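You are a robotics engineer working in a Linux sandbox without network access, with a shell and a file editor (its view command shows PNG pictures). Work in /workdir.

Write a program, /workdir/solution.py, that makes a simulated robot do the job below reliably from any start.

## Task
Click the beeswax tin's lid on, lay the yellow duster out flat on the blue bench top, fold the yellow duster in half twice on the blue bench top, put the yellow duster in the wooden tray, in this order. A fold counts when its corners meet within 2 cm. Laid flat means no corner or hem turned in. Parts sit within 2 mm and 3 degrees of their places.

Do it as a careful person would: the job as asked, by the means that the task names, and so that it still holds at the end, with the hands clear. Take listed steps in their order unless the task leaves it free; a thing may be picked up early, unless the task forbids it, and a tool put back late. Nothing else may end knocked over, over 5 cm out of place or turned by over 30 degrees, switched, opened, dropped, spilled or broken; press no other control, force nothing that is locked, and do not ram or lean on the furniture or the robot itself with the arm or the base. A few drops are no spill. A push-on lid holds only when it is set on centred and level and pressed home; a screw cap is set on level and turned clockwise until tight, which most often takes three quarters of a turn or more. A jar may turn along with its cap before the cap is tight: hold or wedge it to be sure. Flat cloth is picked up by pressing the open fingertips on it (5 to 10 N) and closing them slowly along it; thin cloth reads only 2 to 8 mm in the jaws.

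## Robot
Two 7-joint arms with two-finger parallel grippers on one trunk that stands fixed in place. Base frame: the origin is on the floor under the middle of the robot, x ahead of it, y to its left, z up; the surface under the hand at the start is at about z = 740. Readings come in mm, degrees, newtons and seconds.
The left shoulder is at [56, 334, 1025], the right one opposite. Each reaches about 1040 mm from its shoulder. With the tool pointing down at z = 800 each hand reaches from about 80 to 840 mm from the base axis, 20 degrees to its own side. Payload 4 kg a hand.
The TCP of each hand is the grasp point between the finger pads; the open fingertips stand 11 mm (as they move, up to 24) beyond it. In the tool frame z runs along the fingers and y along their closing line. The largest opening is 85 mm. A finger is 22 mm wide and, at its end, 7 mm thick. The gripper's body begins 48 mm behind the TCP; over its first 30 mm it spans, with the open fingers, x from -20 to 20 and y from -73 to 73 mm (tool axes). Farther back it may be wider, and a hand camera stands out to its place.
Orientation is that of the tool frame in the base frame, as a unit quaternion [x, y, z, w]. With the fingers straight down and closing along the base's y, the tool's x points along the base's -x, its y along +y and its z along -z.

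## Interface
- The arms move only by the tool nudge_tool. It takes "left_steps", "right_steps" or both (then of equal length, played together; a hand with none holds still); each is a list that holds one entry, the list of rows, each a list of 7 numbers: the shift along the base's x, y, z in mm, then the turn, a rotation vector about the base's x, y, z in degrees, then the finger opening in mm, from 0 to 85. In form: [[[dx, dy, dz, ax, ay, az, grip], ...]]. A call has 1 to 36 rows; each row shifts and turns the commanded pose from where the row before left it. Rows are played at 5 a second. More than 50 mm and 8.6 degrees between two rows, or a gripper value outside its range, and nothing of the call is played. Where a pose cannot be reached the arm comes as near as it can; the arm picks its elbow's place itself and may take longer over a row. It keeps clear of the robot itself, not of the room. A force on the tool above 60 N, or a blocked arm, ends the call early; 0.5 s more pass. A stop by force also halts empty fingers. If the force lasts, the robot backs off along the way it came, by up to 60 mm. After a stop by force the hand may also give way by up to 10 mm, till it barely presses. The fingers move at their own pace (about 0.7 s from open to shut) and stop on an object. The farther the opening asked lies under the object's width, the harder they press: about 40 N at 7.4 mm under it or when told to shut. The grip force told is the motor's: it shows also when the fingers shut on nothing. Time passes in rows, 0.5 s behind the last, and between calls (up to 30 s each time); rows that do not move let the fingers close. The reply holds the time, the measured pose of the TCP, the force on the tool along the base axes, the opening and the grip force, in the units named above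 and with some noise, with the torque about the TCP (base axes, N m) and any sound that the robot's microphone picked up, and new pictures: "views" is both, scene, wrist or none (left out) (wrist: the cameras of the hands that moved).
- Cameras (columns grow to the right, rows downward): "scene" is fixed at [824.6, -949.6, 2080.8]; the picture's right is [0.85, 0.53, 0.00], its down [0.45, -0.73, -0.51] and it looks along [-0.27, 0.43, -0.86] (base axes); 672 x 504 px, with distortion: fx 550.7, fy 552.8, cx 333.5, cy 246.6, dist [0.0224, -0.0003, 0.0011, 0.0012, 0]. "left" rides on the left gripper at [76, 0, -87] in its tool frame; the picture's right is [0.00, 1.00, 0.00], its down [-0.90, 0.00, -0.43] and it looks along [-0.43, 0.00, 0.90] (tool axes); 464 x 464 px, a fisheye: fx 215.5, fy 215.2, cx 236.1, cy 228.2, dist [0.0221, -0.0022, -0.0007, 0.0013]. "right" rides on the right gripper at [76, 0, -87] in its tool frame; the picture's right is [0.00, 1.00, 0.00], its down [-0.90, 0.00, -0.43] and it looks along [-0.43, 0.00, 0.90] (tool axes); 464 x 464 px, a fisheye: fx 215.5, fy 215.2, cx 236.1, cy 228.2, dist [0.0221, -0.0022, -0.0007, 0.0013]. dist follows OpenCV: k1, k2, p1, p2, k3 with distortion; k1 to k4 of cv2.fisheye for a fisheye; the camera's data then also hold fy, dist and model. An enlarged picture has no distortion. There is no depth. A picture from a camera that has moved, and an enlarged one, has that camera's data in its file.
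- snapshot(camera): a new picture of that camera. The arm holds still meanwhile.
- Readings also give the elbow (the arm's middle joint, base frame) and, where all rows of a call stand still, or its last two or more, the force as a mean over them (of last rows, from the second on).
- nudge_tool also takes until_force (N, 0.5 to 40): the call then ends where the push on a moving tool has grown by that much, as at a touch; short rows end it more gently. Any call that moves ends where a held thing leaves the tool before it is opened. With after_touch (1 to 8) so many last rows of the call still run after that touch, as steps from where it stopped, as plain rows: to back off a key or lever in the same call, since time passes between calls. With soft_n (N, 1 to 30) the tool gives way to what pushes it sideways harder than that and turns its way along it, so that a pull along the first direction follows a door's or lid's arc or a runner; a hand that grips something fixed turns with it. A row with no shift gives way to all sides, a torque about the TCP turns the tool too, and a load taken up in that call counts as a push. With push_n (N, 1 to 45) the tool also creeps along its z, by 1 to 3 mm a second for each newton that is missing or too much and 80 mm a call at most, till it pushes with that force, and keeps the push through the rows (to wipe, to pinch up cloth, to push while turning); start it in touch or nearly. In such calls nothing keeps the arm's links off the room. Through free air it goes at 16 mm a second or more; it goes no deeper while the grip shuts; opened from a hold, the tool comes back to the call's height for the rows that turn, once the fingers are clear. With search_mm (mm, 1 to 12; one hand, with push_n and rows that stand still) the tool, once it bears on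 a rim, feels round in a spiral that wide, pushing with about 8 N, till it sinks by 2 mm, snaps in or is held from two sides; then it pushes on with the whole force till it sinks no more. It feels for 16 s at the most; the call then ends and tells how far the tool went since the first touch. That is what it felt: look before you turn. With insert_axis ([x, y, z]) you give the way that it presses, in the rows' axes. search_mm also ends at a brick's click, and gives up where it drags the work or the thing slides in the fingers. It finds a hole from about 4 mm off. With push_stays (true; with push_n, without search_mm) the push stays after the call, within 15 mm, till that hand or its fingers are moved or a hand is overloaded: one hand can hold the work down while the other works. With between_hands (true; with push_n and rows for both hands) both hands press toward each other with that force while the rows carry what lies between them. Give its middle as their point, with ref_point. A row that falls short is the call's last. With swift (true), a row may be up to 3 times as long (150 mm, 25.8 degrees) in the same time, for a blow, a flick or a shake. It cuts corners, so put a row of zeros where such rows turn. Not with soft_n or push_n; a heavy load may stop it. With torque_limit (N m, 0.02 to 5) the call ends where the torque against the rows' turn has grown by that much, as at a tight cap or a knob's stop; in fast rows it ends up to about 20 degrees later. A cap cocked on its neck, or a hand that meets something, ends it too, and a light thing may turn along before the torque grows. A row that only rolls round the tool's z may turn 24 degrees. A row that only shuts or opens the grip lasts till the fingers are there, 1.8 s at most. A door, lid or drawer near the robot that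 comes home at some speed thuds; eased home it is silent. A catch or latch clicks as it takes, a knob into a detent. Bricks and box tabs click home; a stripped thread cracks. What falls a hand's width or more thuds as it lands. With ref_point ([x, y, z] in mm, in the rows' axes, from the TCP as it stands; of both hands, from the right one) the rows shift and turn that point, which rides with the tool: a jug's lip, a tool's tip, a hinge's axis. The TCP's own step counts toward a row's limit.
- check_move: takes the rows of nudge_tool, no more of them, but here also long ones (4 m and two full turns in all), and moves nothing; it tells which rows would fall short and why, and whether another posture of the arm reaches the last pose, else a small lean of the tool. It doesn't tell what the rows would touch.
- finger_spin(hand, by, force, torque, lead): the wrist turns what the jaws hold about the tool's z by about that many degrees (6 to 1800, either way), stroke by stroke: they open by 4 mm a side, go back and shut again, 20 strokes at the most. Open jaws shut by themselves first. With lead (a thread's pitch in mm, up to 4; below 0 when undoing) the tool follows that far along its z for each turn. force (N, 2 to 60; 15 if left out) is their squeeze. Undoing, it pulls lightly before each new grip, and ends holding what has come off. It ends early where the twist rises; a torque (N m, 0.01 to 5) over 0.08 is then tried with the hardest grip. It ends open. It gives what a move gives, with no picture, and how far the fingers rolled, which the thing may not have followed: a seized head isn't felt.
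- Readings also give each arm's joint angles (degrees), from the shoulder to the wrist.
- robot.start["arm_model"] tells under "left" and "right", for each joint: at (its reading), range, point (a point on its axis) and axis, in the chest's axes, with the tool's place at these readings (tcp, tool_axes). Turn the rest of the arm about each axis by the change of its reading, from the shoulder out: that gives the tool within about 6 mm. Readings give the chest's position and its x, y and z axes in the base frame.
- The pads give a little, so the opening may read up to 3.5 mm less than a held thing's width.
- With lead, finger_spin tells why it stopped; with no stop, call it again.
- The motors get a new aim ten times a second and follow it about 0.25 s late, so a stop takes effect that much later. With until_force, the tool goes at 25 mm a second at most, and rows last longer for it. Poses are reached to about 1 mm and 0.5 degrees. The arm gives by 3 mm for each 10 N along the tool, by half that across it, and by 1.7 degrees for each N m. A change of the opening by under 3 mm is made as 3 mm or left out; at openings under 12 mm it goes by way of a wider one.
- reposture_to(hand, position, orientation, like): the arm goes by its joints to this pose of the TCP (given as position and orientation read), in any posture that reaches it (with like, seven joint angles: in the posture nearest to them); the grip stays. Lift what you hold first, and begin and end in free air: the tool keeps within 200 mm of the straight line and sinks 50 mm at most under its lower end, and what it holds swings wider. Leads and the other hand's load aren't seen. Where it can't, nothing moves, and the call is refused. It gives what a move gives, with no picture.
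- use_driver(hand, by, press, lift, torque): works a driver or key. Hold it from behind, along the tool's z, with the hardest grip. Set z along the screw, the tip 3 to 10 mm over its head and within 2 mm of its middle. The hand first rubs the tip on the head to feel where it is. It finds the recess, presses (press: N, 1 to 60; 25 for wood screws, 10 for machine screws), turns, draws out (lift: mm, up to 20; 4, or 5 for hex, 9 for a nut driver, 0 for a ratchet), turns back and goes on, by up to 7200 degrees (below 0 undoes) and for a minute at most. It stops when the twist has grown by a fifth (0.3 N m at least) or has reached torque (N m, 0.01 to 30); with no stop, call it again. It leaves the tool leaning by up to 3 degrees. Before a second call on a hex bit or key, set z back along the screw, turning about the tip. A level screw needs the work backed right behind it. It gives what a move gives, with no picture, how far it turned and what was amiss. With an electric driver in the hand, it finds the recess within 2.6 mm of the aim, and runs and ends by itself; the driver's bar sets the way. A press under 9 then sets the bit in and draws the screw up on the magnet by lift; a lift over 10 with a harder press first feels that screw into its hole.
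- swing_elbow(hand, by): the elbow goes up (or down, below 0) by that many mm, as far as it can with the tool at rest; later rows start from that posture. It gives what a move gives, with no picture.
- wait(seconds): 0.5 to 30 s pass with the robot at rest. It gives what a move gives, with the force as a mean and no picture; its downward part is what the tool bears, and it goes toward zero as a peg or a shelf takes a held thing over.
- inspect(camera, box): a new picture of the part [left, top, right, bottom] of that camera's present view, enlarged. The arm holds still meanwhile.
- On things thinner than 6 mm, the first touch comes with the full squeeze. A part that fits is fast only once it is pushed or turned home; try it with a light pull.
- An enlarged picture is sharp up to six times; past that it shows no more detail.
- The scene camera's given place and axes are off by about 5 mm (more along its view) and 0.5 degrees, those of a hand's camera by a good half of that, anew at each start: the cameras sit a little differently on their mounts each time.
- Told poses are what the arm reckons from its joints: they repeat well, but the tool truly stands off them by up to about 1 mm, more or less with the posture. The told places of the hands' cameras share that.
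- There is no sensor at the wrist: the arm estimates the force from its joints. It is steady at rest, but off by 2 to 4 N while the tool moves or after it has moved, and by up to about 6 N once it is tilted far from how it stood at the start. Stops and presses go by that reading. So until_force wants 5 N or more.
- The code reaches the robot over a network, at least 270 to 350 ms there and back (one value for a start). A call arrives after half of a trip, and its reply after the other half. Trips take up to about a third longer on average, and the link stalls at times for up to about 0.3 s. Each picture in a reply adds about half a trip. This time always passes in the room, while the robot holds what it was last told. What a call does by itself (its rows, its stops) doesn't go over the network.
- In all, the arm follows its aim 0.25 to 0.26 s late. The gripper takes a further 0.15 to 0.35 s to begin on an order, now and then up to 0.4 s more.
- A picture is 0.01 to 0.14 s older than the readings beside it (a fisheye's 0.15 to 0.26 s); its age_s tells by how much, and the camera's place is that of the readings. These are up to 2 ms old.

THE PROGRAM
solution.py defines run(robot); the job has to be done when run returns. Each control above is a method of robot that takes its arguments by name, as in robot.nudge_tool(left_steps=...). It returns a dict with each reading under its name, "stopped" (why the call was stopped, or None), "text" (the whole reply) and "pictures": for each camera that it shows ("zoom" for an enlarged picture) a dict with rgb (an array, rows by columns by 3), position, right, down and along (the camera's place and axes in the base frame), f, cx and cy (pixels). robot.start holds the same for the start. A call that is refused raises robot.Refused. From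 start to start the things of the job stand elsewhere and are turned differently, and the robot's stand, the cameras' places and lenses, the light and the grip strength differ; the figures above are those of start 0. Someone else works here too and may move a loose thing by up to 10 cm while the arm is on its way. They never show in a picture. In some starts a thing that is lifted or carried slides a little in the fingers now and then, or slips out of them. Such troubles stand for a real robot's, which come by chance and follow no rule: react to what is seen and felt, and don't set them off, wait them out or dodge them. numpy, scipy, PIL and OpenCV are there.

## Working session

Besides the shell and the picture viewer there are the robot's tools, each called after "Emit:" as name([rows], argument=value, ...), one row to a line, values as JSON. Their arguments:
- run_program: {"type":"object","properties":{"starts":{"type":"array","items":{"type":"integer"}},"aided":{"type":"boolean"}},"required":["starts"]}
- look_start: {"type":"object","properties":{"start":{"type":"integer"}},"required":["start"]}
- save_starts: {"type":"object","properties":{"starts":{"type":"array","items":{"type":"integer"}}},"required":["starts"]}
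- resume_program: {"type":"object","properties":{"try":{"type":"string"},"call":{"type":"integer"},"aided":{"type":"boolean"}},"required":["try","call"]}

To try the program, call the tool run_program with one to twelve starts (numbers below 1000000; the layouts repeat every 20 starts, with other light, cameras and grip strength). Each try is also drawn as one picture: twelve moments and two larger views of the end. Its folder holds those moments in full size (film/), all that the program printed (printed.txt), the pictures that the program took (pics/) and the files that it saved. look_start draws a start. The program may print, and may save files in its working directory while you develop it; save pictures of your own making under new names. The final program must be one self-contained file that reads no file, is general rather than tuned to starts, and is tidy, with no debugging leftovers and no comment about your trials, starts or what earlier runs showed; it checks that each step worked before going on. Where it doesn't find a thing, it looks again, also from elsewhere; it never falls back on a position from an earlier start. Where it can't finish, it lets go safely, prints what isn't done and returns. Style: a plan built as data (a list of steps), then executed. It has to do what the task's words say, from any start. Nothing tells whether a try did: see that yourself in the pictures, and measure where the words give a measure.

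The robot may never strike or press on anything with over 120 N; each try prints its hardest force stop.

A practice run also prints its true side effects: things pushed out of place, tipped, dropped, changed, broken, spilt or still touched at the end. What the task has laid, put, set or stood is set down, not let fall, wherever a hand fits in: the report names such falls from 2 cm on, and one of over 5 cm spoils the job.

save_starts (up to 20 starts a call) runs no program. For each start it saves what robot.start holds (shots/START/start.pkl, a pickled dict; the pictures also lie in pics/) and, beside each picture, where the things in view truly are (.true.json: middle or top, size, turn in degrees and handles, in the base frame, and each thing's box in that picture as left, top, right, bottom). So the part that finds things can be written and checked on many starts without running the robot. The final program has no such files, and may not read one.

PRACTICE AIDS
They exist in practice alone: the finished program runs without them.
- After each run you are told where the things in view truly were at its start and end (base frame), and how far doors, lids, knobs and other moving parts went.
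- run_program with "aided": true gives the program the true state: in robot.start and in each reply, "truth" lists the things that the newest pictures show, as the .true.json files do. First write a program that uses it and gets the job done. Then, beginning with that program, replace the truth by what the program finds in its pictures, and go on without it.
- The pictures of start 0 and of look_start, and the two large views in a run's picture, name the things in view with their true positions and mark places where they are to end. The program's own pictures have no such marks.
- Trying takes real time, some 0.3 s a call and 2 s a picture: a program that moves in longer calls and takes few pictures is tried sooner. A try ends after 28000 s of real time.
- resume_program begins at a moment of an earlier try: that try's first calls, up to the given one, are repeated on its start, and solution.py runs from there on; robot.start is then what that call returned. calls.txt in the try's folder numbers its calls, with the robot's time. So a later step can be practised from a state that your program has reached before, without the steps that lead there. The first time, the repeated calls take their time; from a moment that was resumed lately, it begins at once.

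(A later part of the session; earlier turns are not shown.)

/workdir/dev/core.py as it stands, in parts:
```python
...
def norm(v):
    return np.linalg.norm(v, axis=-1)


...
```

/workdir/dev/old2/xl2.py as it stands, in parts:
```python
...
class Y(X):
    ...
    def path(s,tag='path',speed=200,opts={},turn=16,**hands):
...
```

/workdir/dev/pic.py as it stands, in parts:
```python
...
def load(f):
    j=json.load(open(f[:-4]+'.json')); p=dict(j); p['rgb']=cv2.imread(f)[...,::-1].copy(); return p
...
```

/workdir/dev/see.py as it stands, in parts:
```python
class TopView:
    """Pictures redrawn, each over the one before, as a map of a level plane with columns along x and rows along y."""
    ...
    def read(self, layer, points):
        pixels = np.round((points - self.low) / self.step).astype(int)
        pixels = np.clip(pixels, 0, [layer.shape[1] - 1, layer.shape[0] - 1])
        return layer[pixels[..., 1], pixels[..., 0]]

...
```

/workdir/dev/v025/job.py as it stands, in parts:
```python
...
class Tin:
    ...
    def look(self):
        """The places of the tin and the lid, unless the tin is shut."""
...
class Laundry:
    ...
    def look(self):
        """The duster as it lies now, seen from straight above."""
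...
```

View /workdir/dev/s.png

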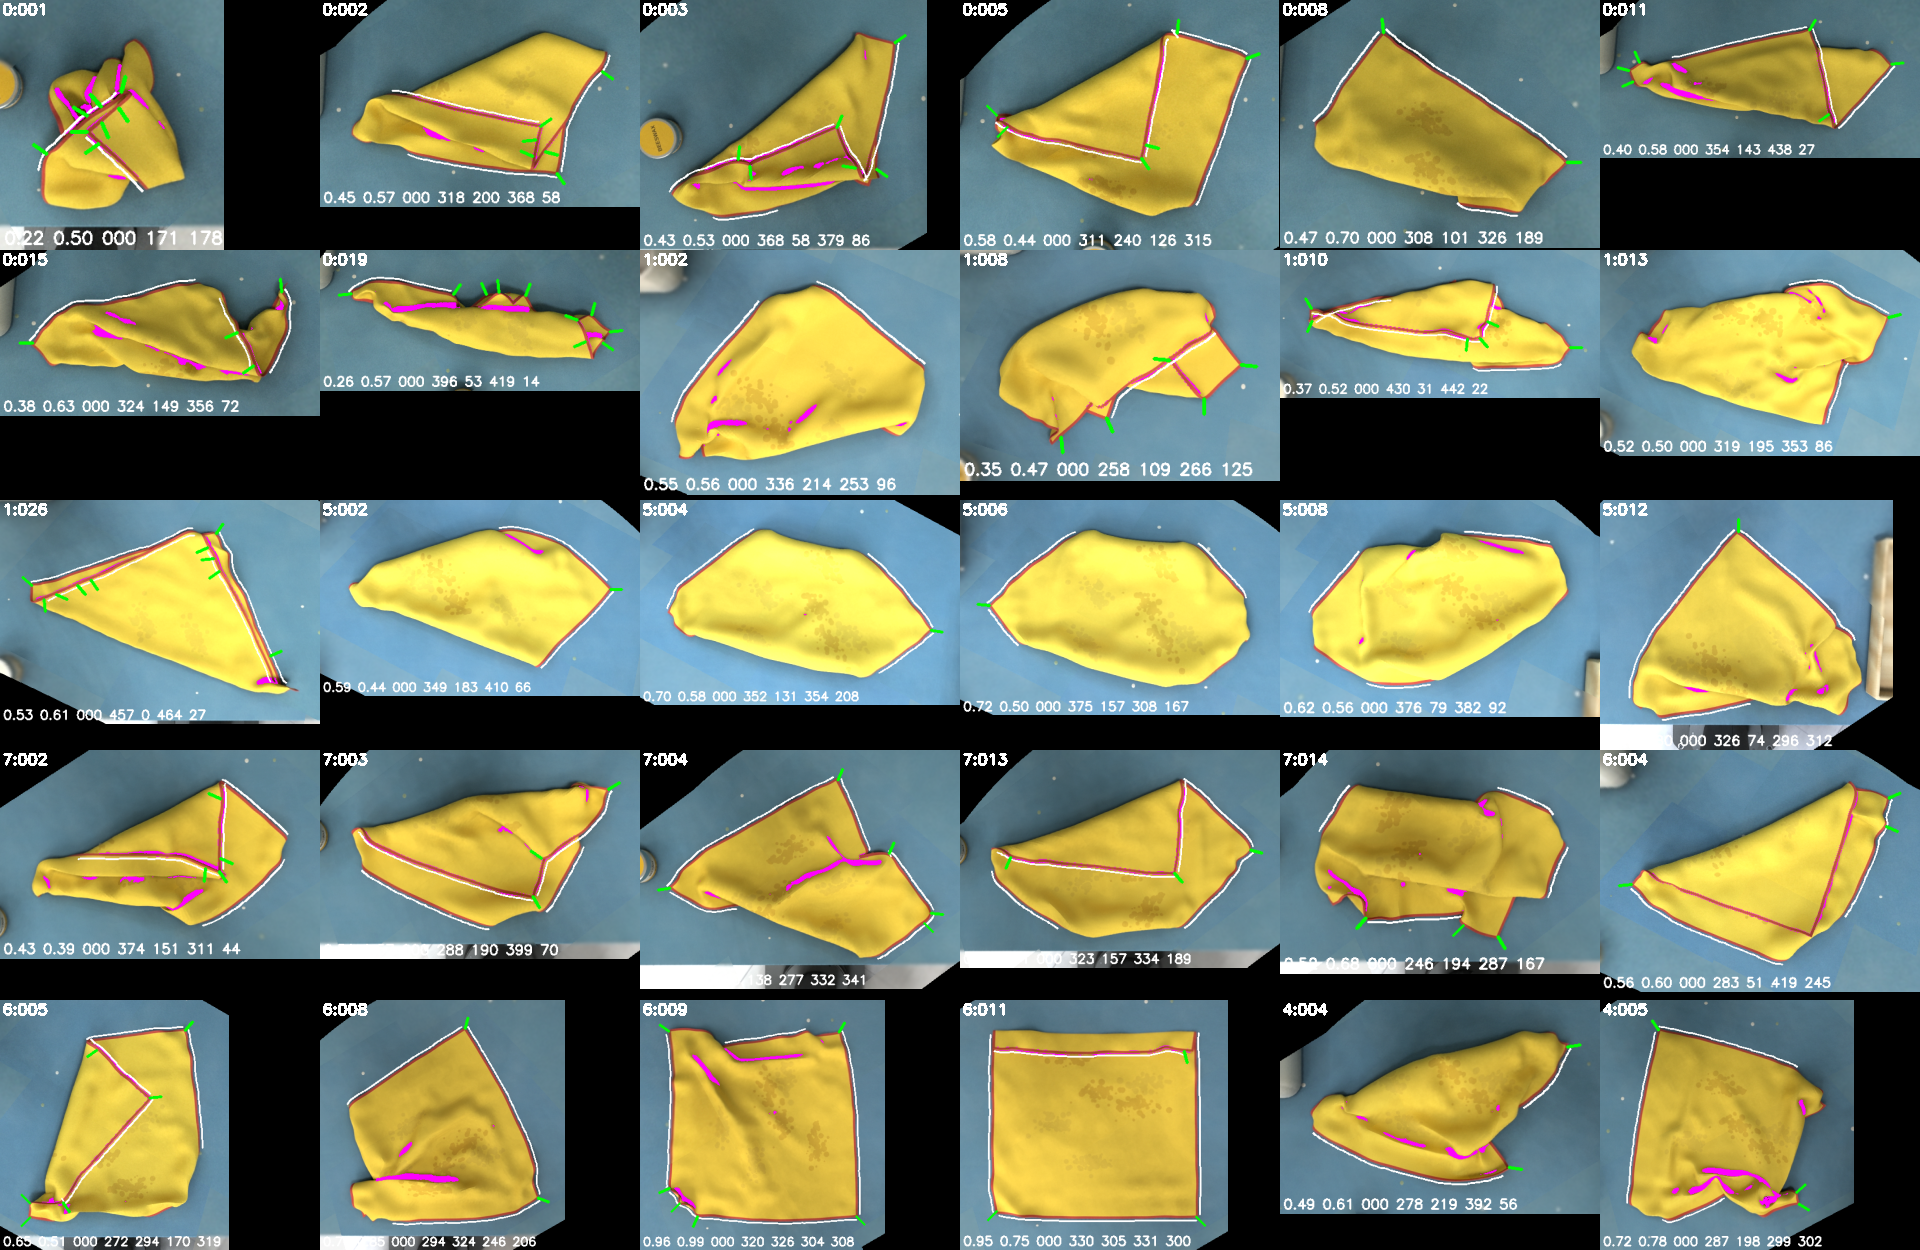

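```bash
cd /workdir/dev; cat > t5.py <<'E'
import sys,glob,pickle; sys.path.insert(0,'/workdir/dev')
exec(open('core.py').read()); exec(open('see.py').read())
def files(*specs):
    f=[]
    for r in specs:
        r,*rg=r.split(':'); g=sorted(glob.glob(f'/workdir/runs/{r}/x*look.pkl'))
        f+=[g[int(i)-1] for i in rg[0].split(',')]
    return f
ims=[]
for f in files('025_start6:9,11','025_start0:3','025_start4:5'):
    (pics,a,k),b,T=pickle.load(open(f,'rb'))
    c=(np.array(a[0])+a[1])/2
    v=TopView(pics,c-230,c+230,0.5); im=v.rgb.astype(np.float32)
    g=im[...,1]; hp=g-cv2.GaussianBlur(g,(0,0),25)
    im=np.clip(im+2.5*cv2.GaussianBlur(hp,(0,0),1.2)[...,None],0,255).astype(np.uint8)
    ims.append(np.ascontiguousarray(im.transpose(1,0,2)[::-1,::-1])[:918,:918]); print(T['yellow duster'])
cv2.imwrite('s.png',np.vstack([np.hstack(ims[:2]),np.hstack(ims[2:])])[...,::-1])
E
python3 t5.py; python3 -c "import mujoco" 2>&1 | tail -1
```

```text
{'name': 'yellow duster', 'centre': [606.0, -26.0, 743.0], 'corners': [[472.0, 113.0, 764.0], [447.0, -193.0, 748.0], [769.0, -165.0, 742.0], [770.0, 134.0, 747.0]], 'top_z': 764.0, 'own_corners': [[447.0, -193.0, 748.0], [769.0, -165.0, 742.0], [770.0, 134.0, 747.0], [472.0, 113.0, 764.0]], 'lies_open': 0.9}
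{'name': 'yellow duster', 'centre': [600.0, -24.0, 742.0], 'corners': [[446.0, 134.0, 748.0], [438.0, -192.0, 743.0], [739.0, -190.0, 743.0], [743.0, 140.0, 741.0]], 'top_z': 752.0, 'own_corners': [[711.0, 139.0, 747.0], [706.0, -184.0, 746.0], [438.0, -192.0, 743.0], [446.0, 134.0, 748.0]], 'lies_open': 0.89}
{'name': 'yellow duster', 'centre': [392.0, -145.0, 749.0], 'corners': [[280.0, -24.0, 743.0], [530.0, -286.0, 741.0], [555.0, -240.0, 749.0], [318.0, 50.0, 753.0]], 'top_z': 782.0, 'own_corners': [[326.0, -247.0, 741.0], [323.0, 42.0, 741.0], [420.0, -199.0, 744.0], [546.0, -288.0, 741.0]], 'lies_open': 0.42}
{'name': 'yellow duster', 'centre': [442.0, -113.0, 747.0], 'corners': [[331.0, -239.0, 741.0], [523.0, -274.0, 753.0], [632.0, 2.0, 741.0], [333.0, 50.0, 747.0]], 'top_z': 781.0, 'own_corners': [[632.0, 2.0, 741.0], [500.0, -283.0, 745.0], [331.0, -239.0, 741.0], [341.0, 24.0, 746.0]], 'lies_open': 0.7}
```

View /workdir/dev/s.png

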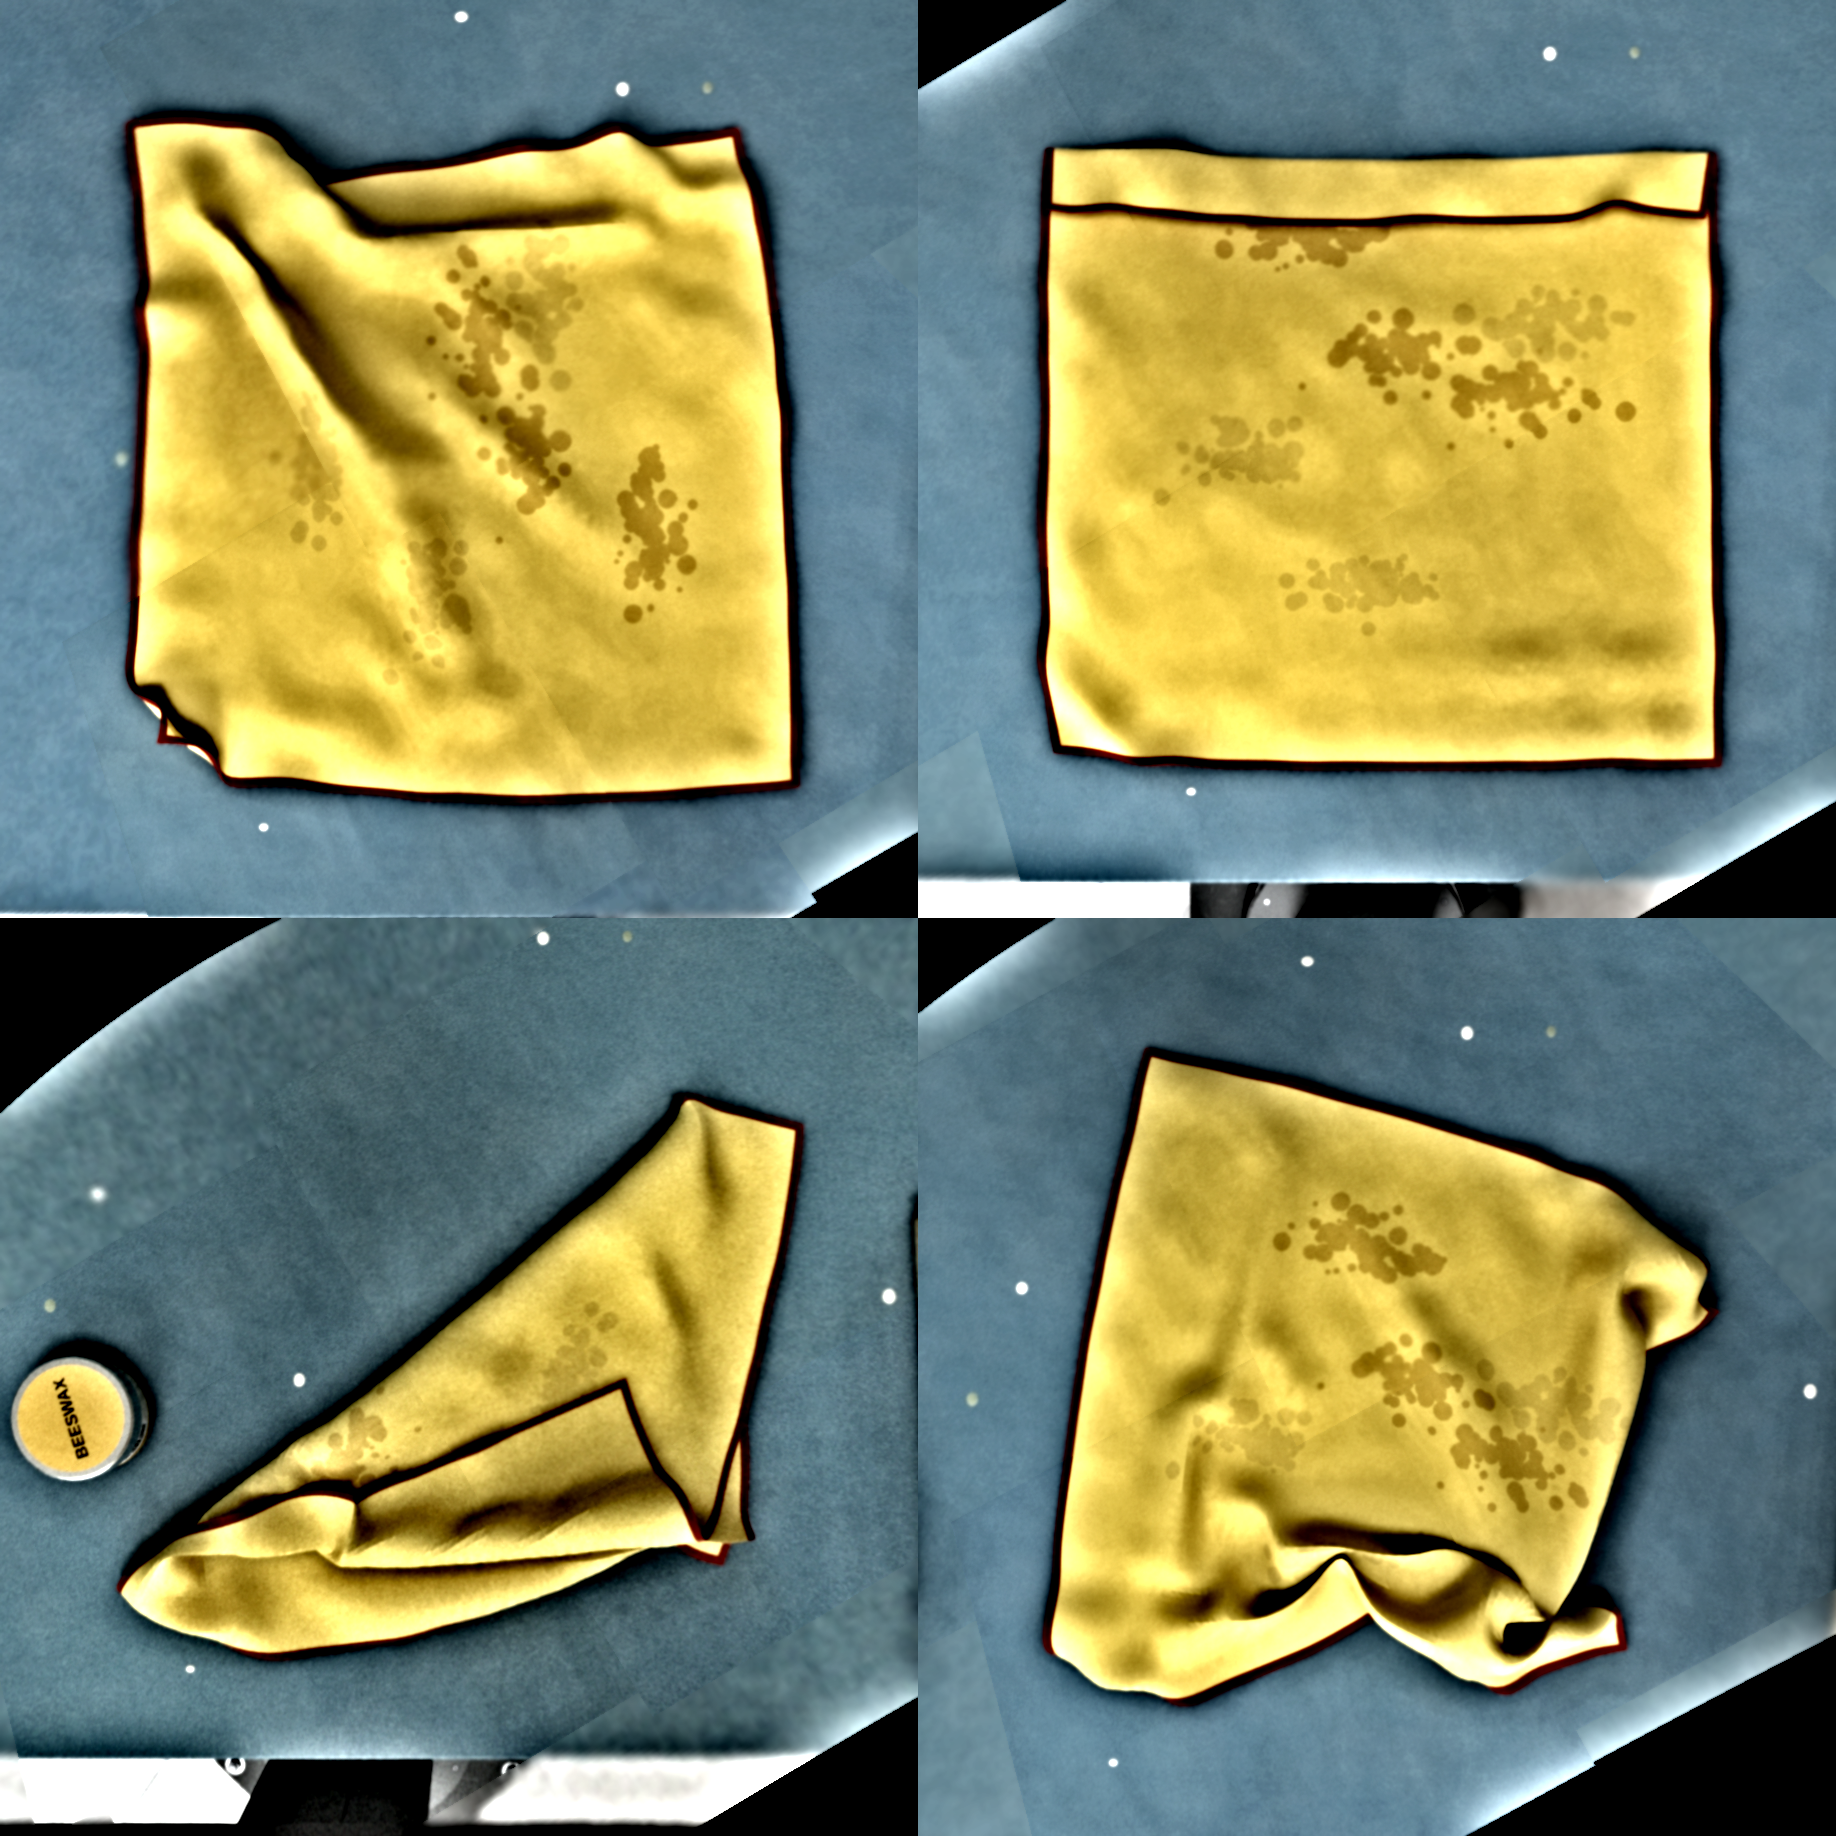

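```bash
cd /workdir/dev; cat > t6.py <<'E'
import glob,pickle,numpy as np
d=[]
for f in sorted(glob.glob('/workdir/runs/025_*/x*look.pkl')):
    _,b,T=pickle.load(open(f,'rb')); t=T['yellow duster']
    if 'own_corners' not in t: continue
    for c in t['corners']:
        e=np.linalg.norm(np.array(t['own_corners'])-c,axis=1).min()
        if 0.5<e<125: d.append(e)
h,_=np.histogram(d,np.arange(0,126,2))
for i,n in enumerate(h): print(2*i,'#'*n)
E
python3 t6.py; grep -h -A0 'cloth' ../runs/025_start[2-7]/log.txt | awk '{print}' | grep -E 'open 0\.(4[4-9]|5[0-3]|2[0-9])' | grep -E 'DIST \[([0-3]?[0-9],|[0-9]+, [0-3]?[0-9],)' | cut -c1-170
```

```text
0 
2 
4 
6 
8 
10 
12 
14 ########################
16 ################################################
18 ###
20 ##
22 
24 #######
26 ###########
28 ##########
30 #######################
32 #############################
34 #####
36 ##
38 #####
40 #######
42 #########
44 ######
46 ############
48 #############
50 #####
52 ####
54 #####
56 ######
58 ##
60 ########
62 ###
64 ####
66 ###
68 ######
70 ##
72 #######
74 ####
76 ####
78 ###
80 #####
82 ###
84 ###
86 ###
88 #
90 ##
92 ######
94 ####
96 ########
98 ##
100 #####
102 #####
104 #
106 ##
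108 ###
110 ###
112 ####
114 
116 ##
118 #
120 #
122 ##
   cloth [[470, -268, 741], [458, 63, 748], [478, 84, 741], [464, -252, 752]] top 768.0 open 0.49 DIST [331, 30, 336, 20, 352, 315]
   cloth [[363, 5, 747], [366, 18, 741], [366, 7, 741], [414, 10, 761]] top 773.0 open 0.26 DIST [15, 11, 52, 53, 7, 53]
   cloth [[423, 102, 741], [458, 77, 741], [471, 63, 741], [525, 111, 749]] top 792.0 open 0.26 DIST [43, 19, 73, 103, 62, 76]
   cloth [[401, 15, 741], [402, 14, 748], [396, 8, 741], [371, -31, 741]] top 768.0 open 0.26 DIST [7, 11, 46, 55, 9, 55]
   cloth [[622, 211, 743], [622, 197, 746], [629, 115, 741], [562, 223, 741]] top 799.0 open 0.28 DIST [14, 82, 127, 61, 96, 66]
   cloth [[403, -181, 741], [407, -169, 750], [441, 163, 749], [420, 139, 762]] top 772.0 open 0.48 DIST [16, 334, 34, 321, 346, 309]
   cloth [[395, 145, 741], [400, 142, 743], [397, -192, 742], [399, -186, 741]] top 767.0 open 0.48 DIST [6, 334, 6, 331, 337, 328]
   cloth [[401, 14, 742], [403, 1, 741], [398, 13, 743], [398, 3, 742]] top 768.0 open 0.25 DIST [13, 13, 10, 11, 3, 5]
   cloth [[401, 14, 742], [403, 1, 741], [398, 13, 743], [398, 3, 742]] top 768.0 open 0.25 DIST [13, 13, 10, 11, 3, 5]
   cloth [[503, -163, 741], [565, -269, 754], [575, -296, 747], [475, -185, 756]] top 808.0 open 0.28 DIST [123, 30, 150, 39, 151, 123]
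   cloth [[503, -163, 741], [565, -269, 754], [575, -296, 747], [475, -185, 756]] top 808.0 open 0.28 DIST [123, 30, 150, 39, 151, 123]
   cloth [[472, -194, 741], [478, 142, 746], [484, 161, 741], [446, -171, 741]] top 761.0 open 0.51 DIST [336, 21, 334, 35, 355, 315]
   cloth [[446, 139, 743], [440, -197, 741], [474, -209, 744], [450, 126, 749]] top 757.0 open 0.53 DIST [336, 36, 336, 15, 349, 323]
   cloth [[380, 127, 745], [413, 132, 743], [419, -198, 746], [412, -209, 741]] top 771.0 open 0.51 DIST [33, 330, 14, 338, 327, 341]
   cloth [[402, 145, 747], [376, 126, 742], [400, -210, 741], [417, -177, 759]] top 759.0 open 0.52 DIST [33, 337, 41, 323, 355, 306]
   cloth [[401, 0, 754], [396, 1, 741], [360, -19, 743], [393, 3, 742]] top 784.0 open 0.27 DIST [14, 41, 40, 15, 47, 4]
   cloth [[517, 201, 765], [549, -114, 762], [571, -112, 741], [522, 202, 748]] top 778.0 open 0.27 DIST [317, 30, 318, 18, 319, 317]
```

```bash
cd /workdir/runs; for s in 2 3 4 5 6 7; do echo == $s; awk '/SEEN.*flat 1/{p=1;n=0} p{print} /SEEN/&&!/flat 1/{if(p){getline;print};p=0}' 025_start$s/log.txt | grep -E 'SEEN|cloth|CARRY|\[pinch|\[follow|\[tip_over|SETBACK' | sed -E -e 's/ real=[0-9]*//' -e 's/ \[[-0-9 ]*\] \[[-0-9 ]*\]$//' | cut -c1-260; done | head -120; ls 025_start2 | head -20; head -c 1500 025_start2/calls.txt
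```

```text
== 2
== 3
== 4
   SEEN x013_look #278 area 1.00 hemmed 0.98 flaps [] flat 1 once 0 twice 0 [318.  327.4 333.3 330.9] [ 316.6 -256.8  644.  -262.8  634.8   70.4  304.1   60.9]
   cloth [[646, -260, 744], [637, 72, 741], [302, 64, 741], [318, -254, 747]] top 760.0 open 0.97 DIST [332, 335, 318, 328, 473, 456]
   CARRY over True left bite [467.2  43.6] az 2 yaw -88 lean [ 0. -0.] -> [570.   49.4 748. ] yaw -90; right bite [ 476.5 -237.9] az 2 yaw 92 lean [-0.  0.] -> [ 570.  -229.4  748. ] yaw 90;
[pinch] t=545.9 #285 l:[467.7, 42.5, 765.4] F[-0.9, -1.5, 8.5] g3.1/37.0 r:[477.1, -237.6, 765.5] F[-0.5, 0.2, 7.4] g3.1/12.3
[follow] t=553.2 #286 l:[570.5, 50.3, 769.8] F[-2.1, -1.2, 6.2] g3.6/36.6 r:[570.0, -229.4, 767.1] F[-0.5, -0.1, -1.4] g3.1/11.6
[tip_over] t=556.2 #287 l:[572.5, 50.3, 772.7] F[-2.0, -0.3, -0.1] g31.9/0.0 r:[569.6, -229.8, 766.7] F[0.6, 0.3, -1.1] g31.1/0.2
[tip_over] t=558.2 #288 l:[614.3, 50.7, 852.7] F[-0.5, -1.9, -2.3] g31.9/0.0 r:[615.0, -229.9, 853.1] F[0.0, 1.4, -0.8] g31.1/0.0
   SEEN x014_look #294 area 0.50 hemmed 0.69 flaps [20, 17] flat 0 once 1 twice 0 [331.3 151.8 325.  173.6] [ 471.2 -270.2  622.  -253.   629.4   71.9  456.2   60.8]
   cloth [[470, -268, 741], [458, 63, 748], [478, 84, 741], [464, -252, 752]] top 768.0 open 0.49 DIST [331, 30, 336, 20, 352, 315]
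   SEEN x029_look #543 area 1.01 hemmed 1.00 flaps [] flat 1 once 0 twice 0 [326.9 331.3 330.2 329.9] [ 303.4 -260.8  634.2 -278.9  647.8   50.9  318.2   65.8]
   cloth [[634, -279, 741], [305, -259, 746], [319, 69, 741], [649, 55, 741]] top 753.0 open 0.98 DIST [330, 328, 330, 334, 469, 466]
   CARRY over True left bite [479.1  36.5] az -2 yaw -92 lean [-0. -0.] -> [570.   50.8 748. ] yaw -90; right bite [ 466.7 -247.8] az -2 yaw 88 lean [0. 0.] -> [ 570.  -230.8  748. ] yaw 90;
[pinch] t=1101.2 #550 l:[480.8, 34.8, 765.4] F[0.8, -1.2, 7.7] g2.8/10.9 r:[467.6, -248.0, 765.6] F[-2.2, 1.2, 7.4] g4.5/5.6
[pinch] t=1102.8 #551 l:[480.1, 35.6, 765.5] F[-0.4, -1.8, 2.4] g2.8/10.8 r:[467.2, -248.1, 765.8] F[-0.6, 2.8, 1.6] g3.9/3.6
[pinch] t=1103.8 #552 l:[480.1, 35.5, 765.5] F[-0.4, -1.9, 2.4] g2.8/10.6 r:[467.2, -248.2, 765.7] F[0.8, 3.3, 4.1] g3.9/3.1
[pinch] t=1105.8 #553 l:[480.1, 35.5, 765.5] F[-0.3, -2.1, 2.3] g2.8/10.6 r:[466.5, -247.4, 765.7] F[-0.3, 0.5, 4.1] g2.5/36.4
[follow] t=1113.1 #554 l:[568.1, 53.1, 768.8] F[-0.9, 0.2, -0.3] g2.8/10.8 r:[570.1, -231.2, 768.9] F[-1.0, 1.3, -0.6] g2.5/37.4
[tip_over] t=1114.7 #555 l:[568.1, 51.7, 769.0] F[-1.3, -0.1, -0.8] g30.8/0.2 r:[569.8, -231.1, 769.1] F[0.8, 1.6, -2.2] g30.5/0.0
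[tip_over] t=1117.3 #556 l:[613.5, 52.3, 854.3] F[-1.3, 0.1, -0.6] g30.8/0.1 r:[615.2, -230.9, 855.0] F[-0.6, -0.3, 0.4] g30.5/0.1
   SEEN x030_look #562 area 0.51 hemmed 0.68 flaps [17] flat 0 once 1 twice 0 [329.6 163.7 322.6 161.2] [ 455.4 -258.9  618.4 -244.4  590.6   76.9  429.6   69.6]
   cloth [[456, -259, 741], [468, -260, 748], [434, 73, 747], [431, 71, 747]] top 756.0 open 0.5 DIST [14, 335, 4, 331, 333, 333]
== 5
   SEEN x018_look #376 area 1.03 hemmed 0.99 flaps [] flat 1 once 0 twice 0 [327.9 332.1 325.8 325. ] [ 384.1 -159.   716.1 -165.   719.5  160.8  394.5  168.7]
   cloth [[710, -165, 742], [389, -156, 747], [398, 164, 741], [720, 149, 741]] top 755.0 open 0.94 DIST [321, 320, 322, 314, 453, 450]
   CARRY over True left bite [553.5 142.8] az -1 yaw -91 lean [-0. -0.] -> [530. 120. 748.] yaw -90; right bite [ 547.5 -139.9] az -1 yaw 89 lean [0. 0.] -> [ 530. -160.  748.] yaw 90;
[pinch] t=774.9 #383 l:[553.5, 141.4, 766.0] F[-1.1, -0.7, 8.6] g3.1/12.1 r:[548.8, -139.3, 765.6] F[1.8, 2.4, 7.7] g4.1/9.9
[pinch] t=776.6 #384 l:[553.3, 142.3, 766.1] F[-0.3, -1.9, 2.6] g3.1/13.1 r:[548.4, -139.6, 765.7] F[1.4, 1.8, 2.0] g4.1/9.8
[follow] t=783.1 #385 l:[530.6, 119.7, 770.5] F[0.1, 0.0, 0.1] g3.1/12.4 r:[529.7, -160.4, 769.5] F[0.5, 0.1, 0.7] g4.1/9.2
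[tip_over] t=784.7 #386 l:[530.0, 120.0, 769.7] F[0.2, -0.1, -0.2] g31.3/0.0 r:[529.2, -160.7, 769.7] F[-0.1, 0.7, 0.9] g32.0/0.1
[tip_over] t=786.6 #387 l:[575.1, 121.2, 856.0] F[0.0, -1.4, 0.1] g31.3/0.1 r:[574.9, -160.5, 856.0] F[-0.2, 2.6, 0.6] g32.0/0.0
   SEEN x019_look #393 area 0.51 hemmed 0.68 flaps [25, 10] flat 0 once 0 twice 0 [331.3 145.4 339.6 160.3] [ 404.1 -181.2  548.9 -193.8  578.4  144.6  418.2  149.8]
   cloth [[403, -181, 741], [407, -169, 750], [441, 163, 749], [420, 139, 762]] top 772.0 open 0.48 DIST [16, 334, 34, 321, 346, 309]
   SEEN x027_look #531 area 1.03 hemmed 1.00 flaps [] flat 1 once 0 twice 0 [329.2 341.8 323.  333.4] [ 396.2 -199.8  736.9 -173.   709.   148.8  376.2  128.8]
   cloth [[707, 145, 744], [378, 126, 741], [398, -198, 741], [731, -169, 748]] top 753.0 open 0.96 DIST [330, 325, 334, 315, 462, 460]
   CARRY over True left bite [541.2 116.7] az 4 yaw -86 lean [ 0. -0.] -> [530.  119.6 748. ] yaw -90; right bite [ 562.  -164.7] az 4 yaw 94 lean [-0.  0.] -> [ 530.  -159.6  748. ] yaw 90;
[pinch] t=1103.2 #538 l:[541.8, 116.6, 766.1] F[-0.1, -0.5, 8.5] g3.1/5.9 r:[563.4, -164.0, 765.8] F[-0.3, 2.6, 8.3] g3.1/35.5
[pinch] t=1104.9 #539 l:[541.4, 117.2, 766.2] F[0.7, -0.9, 2.0] g2.7/5.9 r:[562.4, -164.8, 766.1] F[0.1, 2.6, 1.5] g3.1/35.1
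[follow] t=1111.4 #540 l:[529.6, 118.9, 769.5] F[0.7, -0.5, 0.4] g2.7/5.5 r:[530.6, -159.4, 771.1] F[0.4, 0.5, 0.4] g3.1/34.8
[tip_over] t=1113.1 #541 l:[529.5, 119.4, 769.8] F[0.8, -0.6, 0.4] g30.9/0.0 r:[530.4, -159.5, 770.3] F[0.2, 1.0, -0.5] g31.3/0.0
[tip_over] t=1115.7 #542 l:[574.5, 119.0, 855.0] F[0.0, 0.2, 0.0] g30.9/0.1 r:[575.0, -159.5, 855.7] F[1.8, 1.9, 0.3] g31.3/0.1
   SEEN x028_look #548 area 0.50 hemmed 0.69 flaps [] flat 0 once 1 twice 0 [340.7 147.2 337.7 166.8] [ 396.2 -194.8  543.4 -193.4  561.9  143.8  395.2  145.9]
   cloth [[395, 145, 741], [400, 142, 743], [397, -192, 742], [399, -186, 741]] top 767.0 open 0.48 DIST [6, 334, 6, 331, 337, 328]
== 6
   SEEN x016_look #320 area 1.03 hemmed 1.00 flaps [] flat 1 once 0 twice 0 [322.9 336.5 341.2 335.1] [ 395.1 -181.9  731.4 -190.4  730.   150.8  395.1  140.9]
   cloth [[397, -180, 741], [397, 140, 744], [731, 149, 744], [731, -188, 744]] top 755.0 open 0.97 DIST [320, 334, 337, 334, 469, 468]
   CARRY over True left bite [559.6 123.9] az 0 yaw -90 lean [ 0. -0.] -> [580.  112.6 748. ] yaw -90; right bite [ 560.2 -164.2] az 0 yaw 90 lean [-0.  0.] -> [ 580.  -172.6  748. ] yaw 90;
[pinch] t=635.8 #327 l:[559.5, 122.3, 765.7] F[-1.2, 1.3, 8.4] g3.6/15.7 r:[561.6, -163.4, 766.0] F[-0.7, 0.2, 6.9] g10.4/34.6
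[follow] t=641.9 #328 l:[580.0, 113.4, 766.9] F[-1.2, 1.2, 3.1] g3.6/16.1 r:[579.7, -173.6, 767.3] F[1.1, 1.6, -0.1] g10.1/33.9
[tip_over] t=644.4 #329 l:[579.9, 113.5, 767.8] F[0.2, 1.1, 0.0] g31.7/0.1 r:[579.1, -173.9, 766.1] F[1.0, 1.2, -1.6] g38.2/0.0
[tip_over] t=646.4 #330 l:[624.7, 113.9, 852.1] F[0.2, 1.8, -1.2] g31.7/0.1 r:[624.0, -173.6, 853.1] F[0.1, 1.0, -1.4] g38.2/0.0
   SEEN x017_look #336 area 0.54 hemmed 0.68 flaps [24, 22] flat 0 once 0 twice 0 [337.3 159.  343.4 146.2] [ 444.6 -172.8  600.9 -201.4  626.8  141.   482.2  162.4]
   cloth [[472, -194, 741], [478, 142, 746], [484, 161, 741], [446, -171, 741]] top 761.0 open 0.51 DIST [336, 21, 334, 35, 355, 315]
   SEEN x025_look #476 area 1.04 hemmed 1.00 flaps [] flat 1 once 0 twice 0 [332.8 329.8 337.9 338. ] [ 392.2 -185.8  721.8 -174.4  716.8  163.4  379.2  146.8]
   cloth [[718, 163, 741], [723, -173, 741], [395, -183, 743], [385, 145, 747]] top 755.0 open 0.99 DIST [336, 328, 328, 334, 473, 464]
   CARRY over True left bite [545.6 133. ] az 2 yaw -88 lean [ 0. -0.] -> [580.  114.2 748. ] yaw -90; right bite [ 553.4 -158.2] az 2 yaw 92 lean [-0.  0.] -> [ 580.  -174.2  748. ] yaw 90;
[pinch] t=950.9 #483 l:[546.1, 132.0, 765.5] F[-2.0, 1.5, 8.6] g3.6/5.7 r:[554.6, -156.1, 765.9] F[-0.5, 1.1, 7.3] g3.6/4.4
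[pinch] t=953.0 #484 l:[545.7, 132.8, 765.5] F[-0.3, 0.8, 2.2] g3.2/5.5 r:[554.0, -156.2, 765.9] F[0.2, 1.5, 2.7] g2.5/40.9
[follow] t=959.1 #485 l:[579.8, 113.7, 771.8] F[-1.8, 1.9, 5.5] g2.5/40.7 r:[580.5, -175.2, 770.4] F[0.3, 1.0, 0.1] g2.5/40.7
[tip_over] t=961.6 #486 l:[580.7, 113.7, 773.0] F[-0.3, 1.8, 0.4] g30.2/0.0 r:[579.4, -175.8, 769.7] F[1.0, 0.6, 0.2] g30.2/0.0
[tip_over] t=963.5 #487 l:[625.6, 115.2, 856.2] F[-0.1, 1.8, -1.0] g30.2/0.1 r:[624.1, -175.6, 854.6] F[0.1, 0.7, -1.5] g30.2/0.0
   SEEN x026_look #493 area 0.54 hemmed 0.69 flaps [32, 11] flat 0 once 0 twice 0 [332.7 182.7 339.9 162.9] [ 438.2 -198.8  620.8 -204.8  608.   134.8  445.1  133.8]
   cloth [[446, 139, 743], [440, -197, 741], [474, -209, 744], [450, 126, 749]] top 757.0 open 0.53 DIST [336, 36, 336, 15, 349, 323]
== 7
   SEEN x006_look #162 area 1.01 hemmed 1.00 flaps [] flat 1 once 0 twice 0 [326.5 335.7 322.8 323.9] [ 395.2 -180.2  730.8 -186.9  734.2  135.8  410.4  145.9]
   cloth [[731, 138, 741], [410, 149, 741], [392, -179, 741], [723, -181, 754]] top 760.0 open 0.97 DIST [321, 328, 331, 319, 464, 455]
   CARRY over True left bite [568.7 119. ] az -2 yaw -92 lean [-0. -0.] -> [530.  108.9 748. ] yaw -90; right bite [ 560.7 -161.5] az -2 yaw 88 lean [0. 0.] -> [ 530.  -168.9  748. ] yaw 90;
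[pinch] t=300.8 #169 l:[569.5, 117.6, 765.7] F[-1.8, -2.3, 8.3] g11.7/20.3 r:[562.6, -160.9, 765.6] F[-1.1, -0.2, 7.8] g3.6/20.2
[follow] t=307.2 #170 l:[529.5, 108.3, 772.3] F[-4.5, -0.7, 12.4] g2.7/20.6 r:[528.4, -169.8, 766.4] F[-0.6, -0.1, 0.2] g3.6/20.7
[tip_over] t=310.8 #171 l:[530.1, 107.5, 774.6] F[0.2, -0.9, -2.0] g30.3/0.1 r:[528.2, -170.0, 765.7] F[-0.4, 0.3, 0.0] g31.2/0.0
[tip_over] t=313.4 #172 l:[573.4, 110.0, 850.8] F[0.7, -0.4, -0.7] g30.3/0.0 r:[572.8, -169.6, 850.9] F[-0.5, 0.8, -1.7] g31.5/0.0
   SEEN x007_look #178 area 0.53 hemmed 0.68 flaps [31] flat 0 once 0 twice 0 [338.  158.5 342.1 179.7] [ 413.6 -209.8  571.8 -200.   561.3  141.9  382.2  126.8]
   cloth [[380, 127, 745], [413, 132, 743], [419, -198, 746], [412, -209, 741]] top 771.0 open 0.51 DIST [33, 330, 14, 338, 327, 341]
   SEEN x021_look #424 area 1.00 hemmed 1.00 flaps [] flat 1 once 0 twice 0 [317.1 321.9 337.4 332.8] [ 351.4 -192.6  670.8 -232.4  689.8  104.4  357.6  124.4]
   cloth [[359, 125, 748], [689, 103, 746], [669, -231, 742], [360, -184, 758]] top 758.0 open 0.96 DIST [331, 335, 313, 309, 472, 437]
   CARRY over True left bite [519.8  92.6] az -2 yaw -92 lean [-0. -0.] -> [530.  110.2 748. ] yaw -90; right bite [ 508.9 -190.4] az -2 yaw 88 lean [0. 0.] -> [ 530.  -170.2  748. ] yaw 90;
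[pinch] t=830.4 #431 l:[520.5, 91.5, 766.0] F[-0.9, -0.9, 7.3] g12.3/20.9 r:[509.1, -189.9, 766.3] F[-1.5, 1.0, 6.9] g3.6/8.8
[pinch] t=832.1 #432 l:[519.6, 92.2, 766.4] F[-0.3, -1.1, 1.5] g12.3/20.6 r:[508.9, -189.9, 766.4] F[-0.3, 1.3, 3.1] g3.6/8.5
[follow] t=838.1 #433 l:[530.4, 110.4, 771.2] F[-1.1, -1.7, 0.9] g12.3/20.7 r:[530.9, -170.5, 769.2] F[-1.8, 1.1, 0.1] g3.6/8.4
[tip_over] t=839.8 #434 l:[530.1, 110.7, 770.9] F[-1.0, -1.8, 0.6] g40.5/0.1 r:[530.0, -170.5, 769.4] F[-1.2, 0.9, -0.3] g31.5/0.1
[tip_over] t=841.7 #435 l:[575.0, 111.2, 857.5] F[-1.1, -1.6, 1.4] g40.5/0.2 r:[574.9, -170.8, 855.2] F[-1.8, -0.6, -0.3] g31.5/0.1
   SEEN x022_look #441 area 0.53 hemmed 0.68 flaps [26, 26, 18] flat 0 once 0 twice 0 [337.3 158.5 337.7 176.2] [ 403.2 -211.7  560.8 -194.7  551.8  142.8  376.6  124.5]
   cloth [[402, 145, 747], [376, 126, 742], [400, -210, 741], [417, -177, 759]] top 759.0 open 0.52 DIST [33, 337, 41, 323, 355, 306]
   SEEN x026_look #509 area 1.01 hemmed 1.00 flaps [] flat 1 once 0 twice 0 [333.  323.7 326.8 321.6] [ 399.4 -210.4  721.8 -181.8  702.8  144.4  382.1  122.2]
   cloth [[400, -205, 749], [390, 114, 769], [701, 144, 744], [716, -165, 751]] top 769.0 open 0.96 DIST [320, 313, 309, 319, 461, 429]
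   CARRY over True left bite [540.7 111.2] az 3 yaw -87 lean [ 0. -0.] -> [530.  111.5 748. ] yaw -90; right bite [ 556.4 -174.3] az 3 yaw 93 lean [-0.  0.] -> [ 530.  -171.5  748. ] yaw 90;
[pinch] t=1004.2 #516 l:[542.2, 110.4, 765.9] F[0.2, -2.4, 7.2] g3.3/4.5 r:[557.9, -174.4, 766.2] F[-2.2, -0.6, 8.8] g4.5/5.6
[pinch] t=1006.0 #517 l:[541.2, 110.9, 766.1] F[0.1, -2.1, 3.6] g3.3/4.2 r:[557.4, -174.4, 766.3] F[-0.4, -0.3, 2.0] g3.3/3.3
[pinch] t=1007.5 #518 l:[540.8, 111.2, 766.2] F[-1.3, -3.2, 1.4] g4.5/0.0 r:[557.2, -174.7, 766.3] F[-0.4, -0.3, 2.3] g4.8/0.1
[pinch] t=1009.3 #519 l:[541.1, 111.1, 766.0] F[-1.3, -2.6, 2.6] g2.7/21.0 r:[557.3, -174.5, 766.2] F[-0.4, -0.6, 4.1] g2.7/20.7
[follow] t=1015.4 #520 l:[530.4, 111.2, 769.5] F[-1.1, -0.5, 0.6] g2.4/20.6 r:[529.7, -171.8, 768.2] F[-0.5, 0.3, 0.0] g2.7/20.5
[tip_over] t=1017.0 #521 l:[530.0, 111.5, 769.6] F[-1.1, -0.6, 0.3] g30.3/0.1 r:[529.3, -171.7, 768.4] F[-0.2, 0.3, -0.7] g30.9/0.0
[tip_over] t=1019.6 #522 l:[575.7, 112.1, 855.1] F[1.2, -1.3, 0.8] g30.3/0.0 r:[574.1, -171.6, 854.4] F[-0.2, -0.1, -1.7] g30.9/0.1
   SEEN x027_look #528 area 0.53 hemmed 0.69 flaps [29, 15] flat 0 once 0 twice 0 [332.6 176.6 332.6 159.3] [ 382.2 -188.   558.4 -198.8  561.9  133.8  403.   143.9]
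   cloth [[409, -203, 746], [410, 117, 771], [400, 145, 741], [381, -186, 741]] top 771.0 open 0.52 DIST [321, 42, 332, 33, 348, 306]
   SEEN x029_look #564 area 1.02 hemmed 1.00 flaps [] flat 1 once 0 twice 0 [335.  339.2 329.1 322.2] [ 389.1 -198.8  727.8 -181.8  710.2  146.8  388.2  136.2]
   cloth [[389, -194, 749], [394, 119, 768], [707, 146, 747], [720, -176, 753]] top 768.0 open 0.98 DIST [314, 315, 322, 332, 466, 440]
   CARRY over True left bite [546.8 119.4] az 2 yaw -88 lean [ 0. -0.] -> [530.  112.5 748. ] yaw -90; right bite [ 554.8 -168.4] az 2 yaw 92 lean [-0.  0.] -> [ 530.  -172.5  748. ] yaw 90;
[pinch] t=1115.3 #571 l:[546.3, 118.5, 765.9] F[0.1, -0.4, 7.5] g12.9/18.4 r:[556.6, -167.9, 766.1] F[-0.1, -0.2, 6.9] g4.5/4.4
[pinch] t=1117.0 #572 l:[545.2, 119.4, 766.5] F[0.7, -0.6, 1.3] g12.9/18.4 r:[556.0, -168.1, 766.2] F[1.2, 0.5, 2.2] g4.5/3.9
[follow] t=1123.1 #573 l:[530.8, 112.1, 770.1] F[1.0, 0.5, 0.0] g12.9/18.3 r:[529.3, -173.4, 768.9] F[-2.1, -0.1, -0.2] g3.9/3.4
[tip_over] t=1124.8 #574 l:[530.3, 112.3, 770.0] F[0.7, -0.2, 0.5] g40.8/0.1 r:[528.9, -173.2, 769.2] F[-1.9, -0.3, -0.6] g32.4/0.1
[tip_over] t=1127.4 #575 l:[575.5, 112.1, 855.8] F[0.1, -1.1, 0.4] g40.8/0.0 r:[574.5, -172.6, 854.6] F[0.3, -0.3, -1.6] g32.1/0.1
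   SEEN x030_look #581 area 0.50 hemmed 0.67 flaps [17, 14] flat 0 once 1 twice 0 [350.5 144.9 347.7 150.6] [ 424.1 -212.9  568.8 -205.4  553.6  141.9  403.1  136.9]
   cloth [[424, -210, 748], [405, 103, 770], [400, 138, 741], [407, -199, 741]] top 770.0 open 0.48 DIST [314, 46, 337, 21, 349, 303]
calls.txt
film
film.png
log.txt
pics
printed.txt
solution.py
1 8.6 s reposture_to
2 16.9 s reposture_to
3 17.2 s snapshot
4 17.6 s snapshot
5 20.1 s nudge_tool
6 20.4 s snapshot
7 23.8 s nudge_tool
8 24.1 s snapshot
9 27.4 s nudge_tool
10 27.9 s snapshot
11 28.4 s inspect
12 31.4 s nudge_tool
13 31.9 s snapshot
14 32.4 s inspect
15 34.9 s nudge_tool
16 35.3 s snapshot
17 35.8 s inspect
18 38.1 s nudge_tool
19 38.5 s snapshot
20 39.0 s inspect
21 40.4 s nudge_tool
22 42.4 s nudge_tool
23 44.3 s nudge_tool
24 44.6 s snapshot
25 45.0 s inspect
26 46.4 s nudge_tool
27 48.4 s nudge_tool
28 48.9 s snapshot
29 49.4 s inspect
30 49.9 s inspect
31 51.4 s nudge_tool
32 54.2 s nudge_tool
33 55.6 s nudge_tool
34 57.1 s nudge_tool
35 58.7 s nudge_tool
36 59.1 s snapshot
37 61.3 s nudge_tool
38 61.7 s snapshot
39 62.2 s inspect
40 64.1 s nudge_tool
41 66.1 s nudge_tool
42 67.8 s nudge_tool
43 68.2 s snapshot
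44 68.7 s inspect
45 70.1 s nudge_tool
46 71.3 s nudge_tool
47 71.7 s snapshot
48 72.2 s inspect
49 72.7 s inspect
50 74.1 s nudge_tool
51 75.1 s nudge_tool
52 77.1 s nudge_tool
53 80.0 s nudge_tool
54 82.2 s nudge_tool
55 83.4 s nudge_tool
56 84.8 s nudge_tool
57 85.2 s snapshot
58 85.7 s inspect
59 88.3 s nudge_tool
60 90.5 s nudge_tool
61 93.3 s nudge_tool
62 94.5 s nudge_tool
63 96.0 s nudge_tool
64 97.9 s nudge_tool
65 98.2 s snapshot
66 100.7 s nudge_tool
67 101.0 s snapshot
68 104.0 s nudge_tool
69 104.3 s snapshot
70 107.0 s nudge_tool
71 107.4 s snapshot
72 110.8 s nudge_tool
73 111.1 s snapshot
74 113.7 s nudge_tool
75 114.1 s snapshot
```

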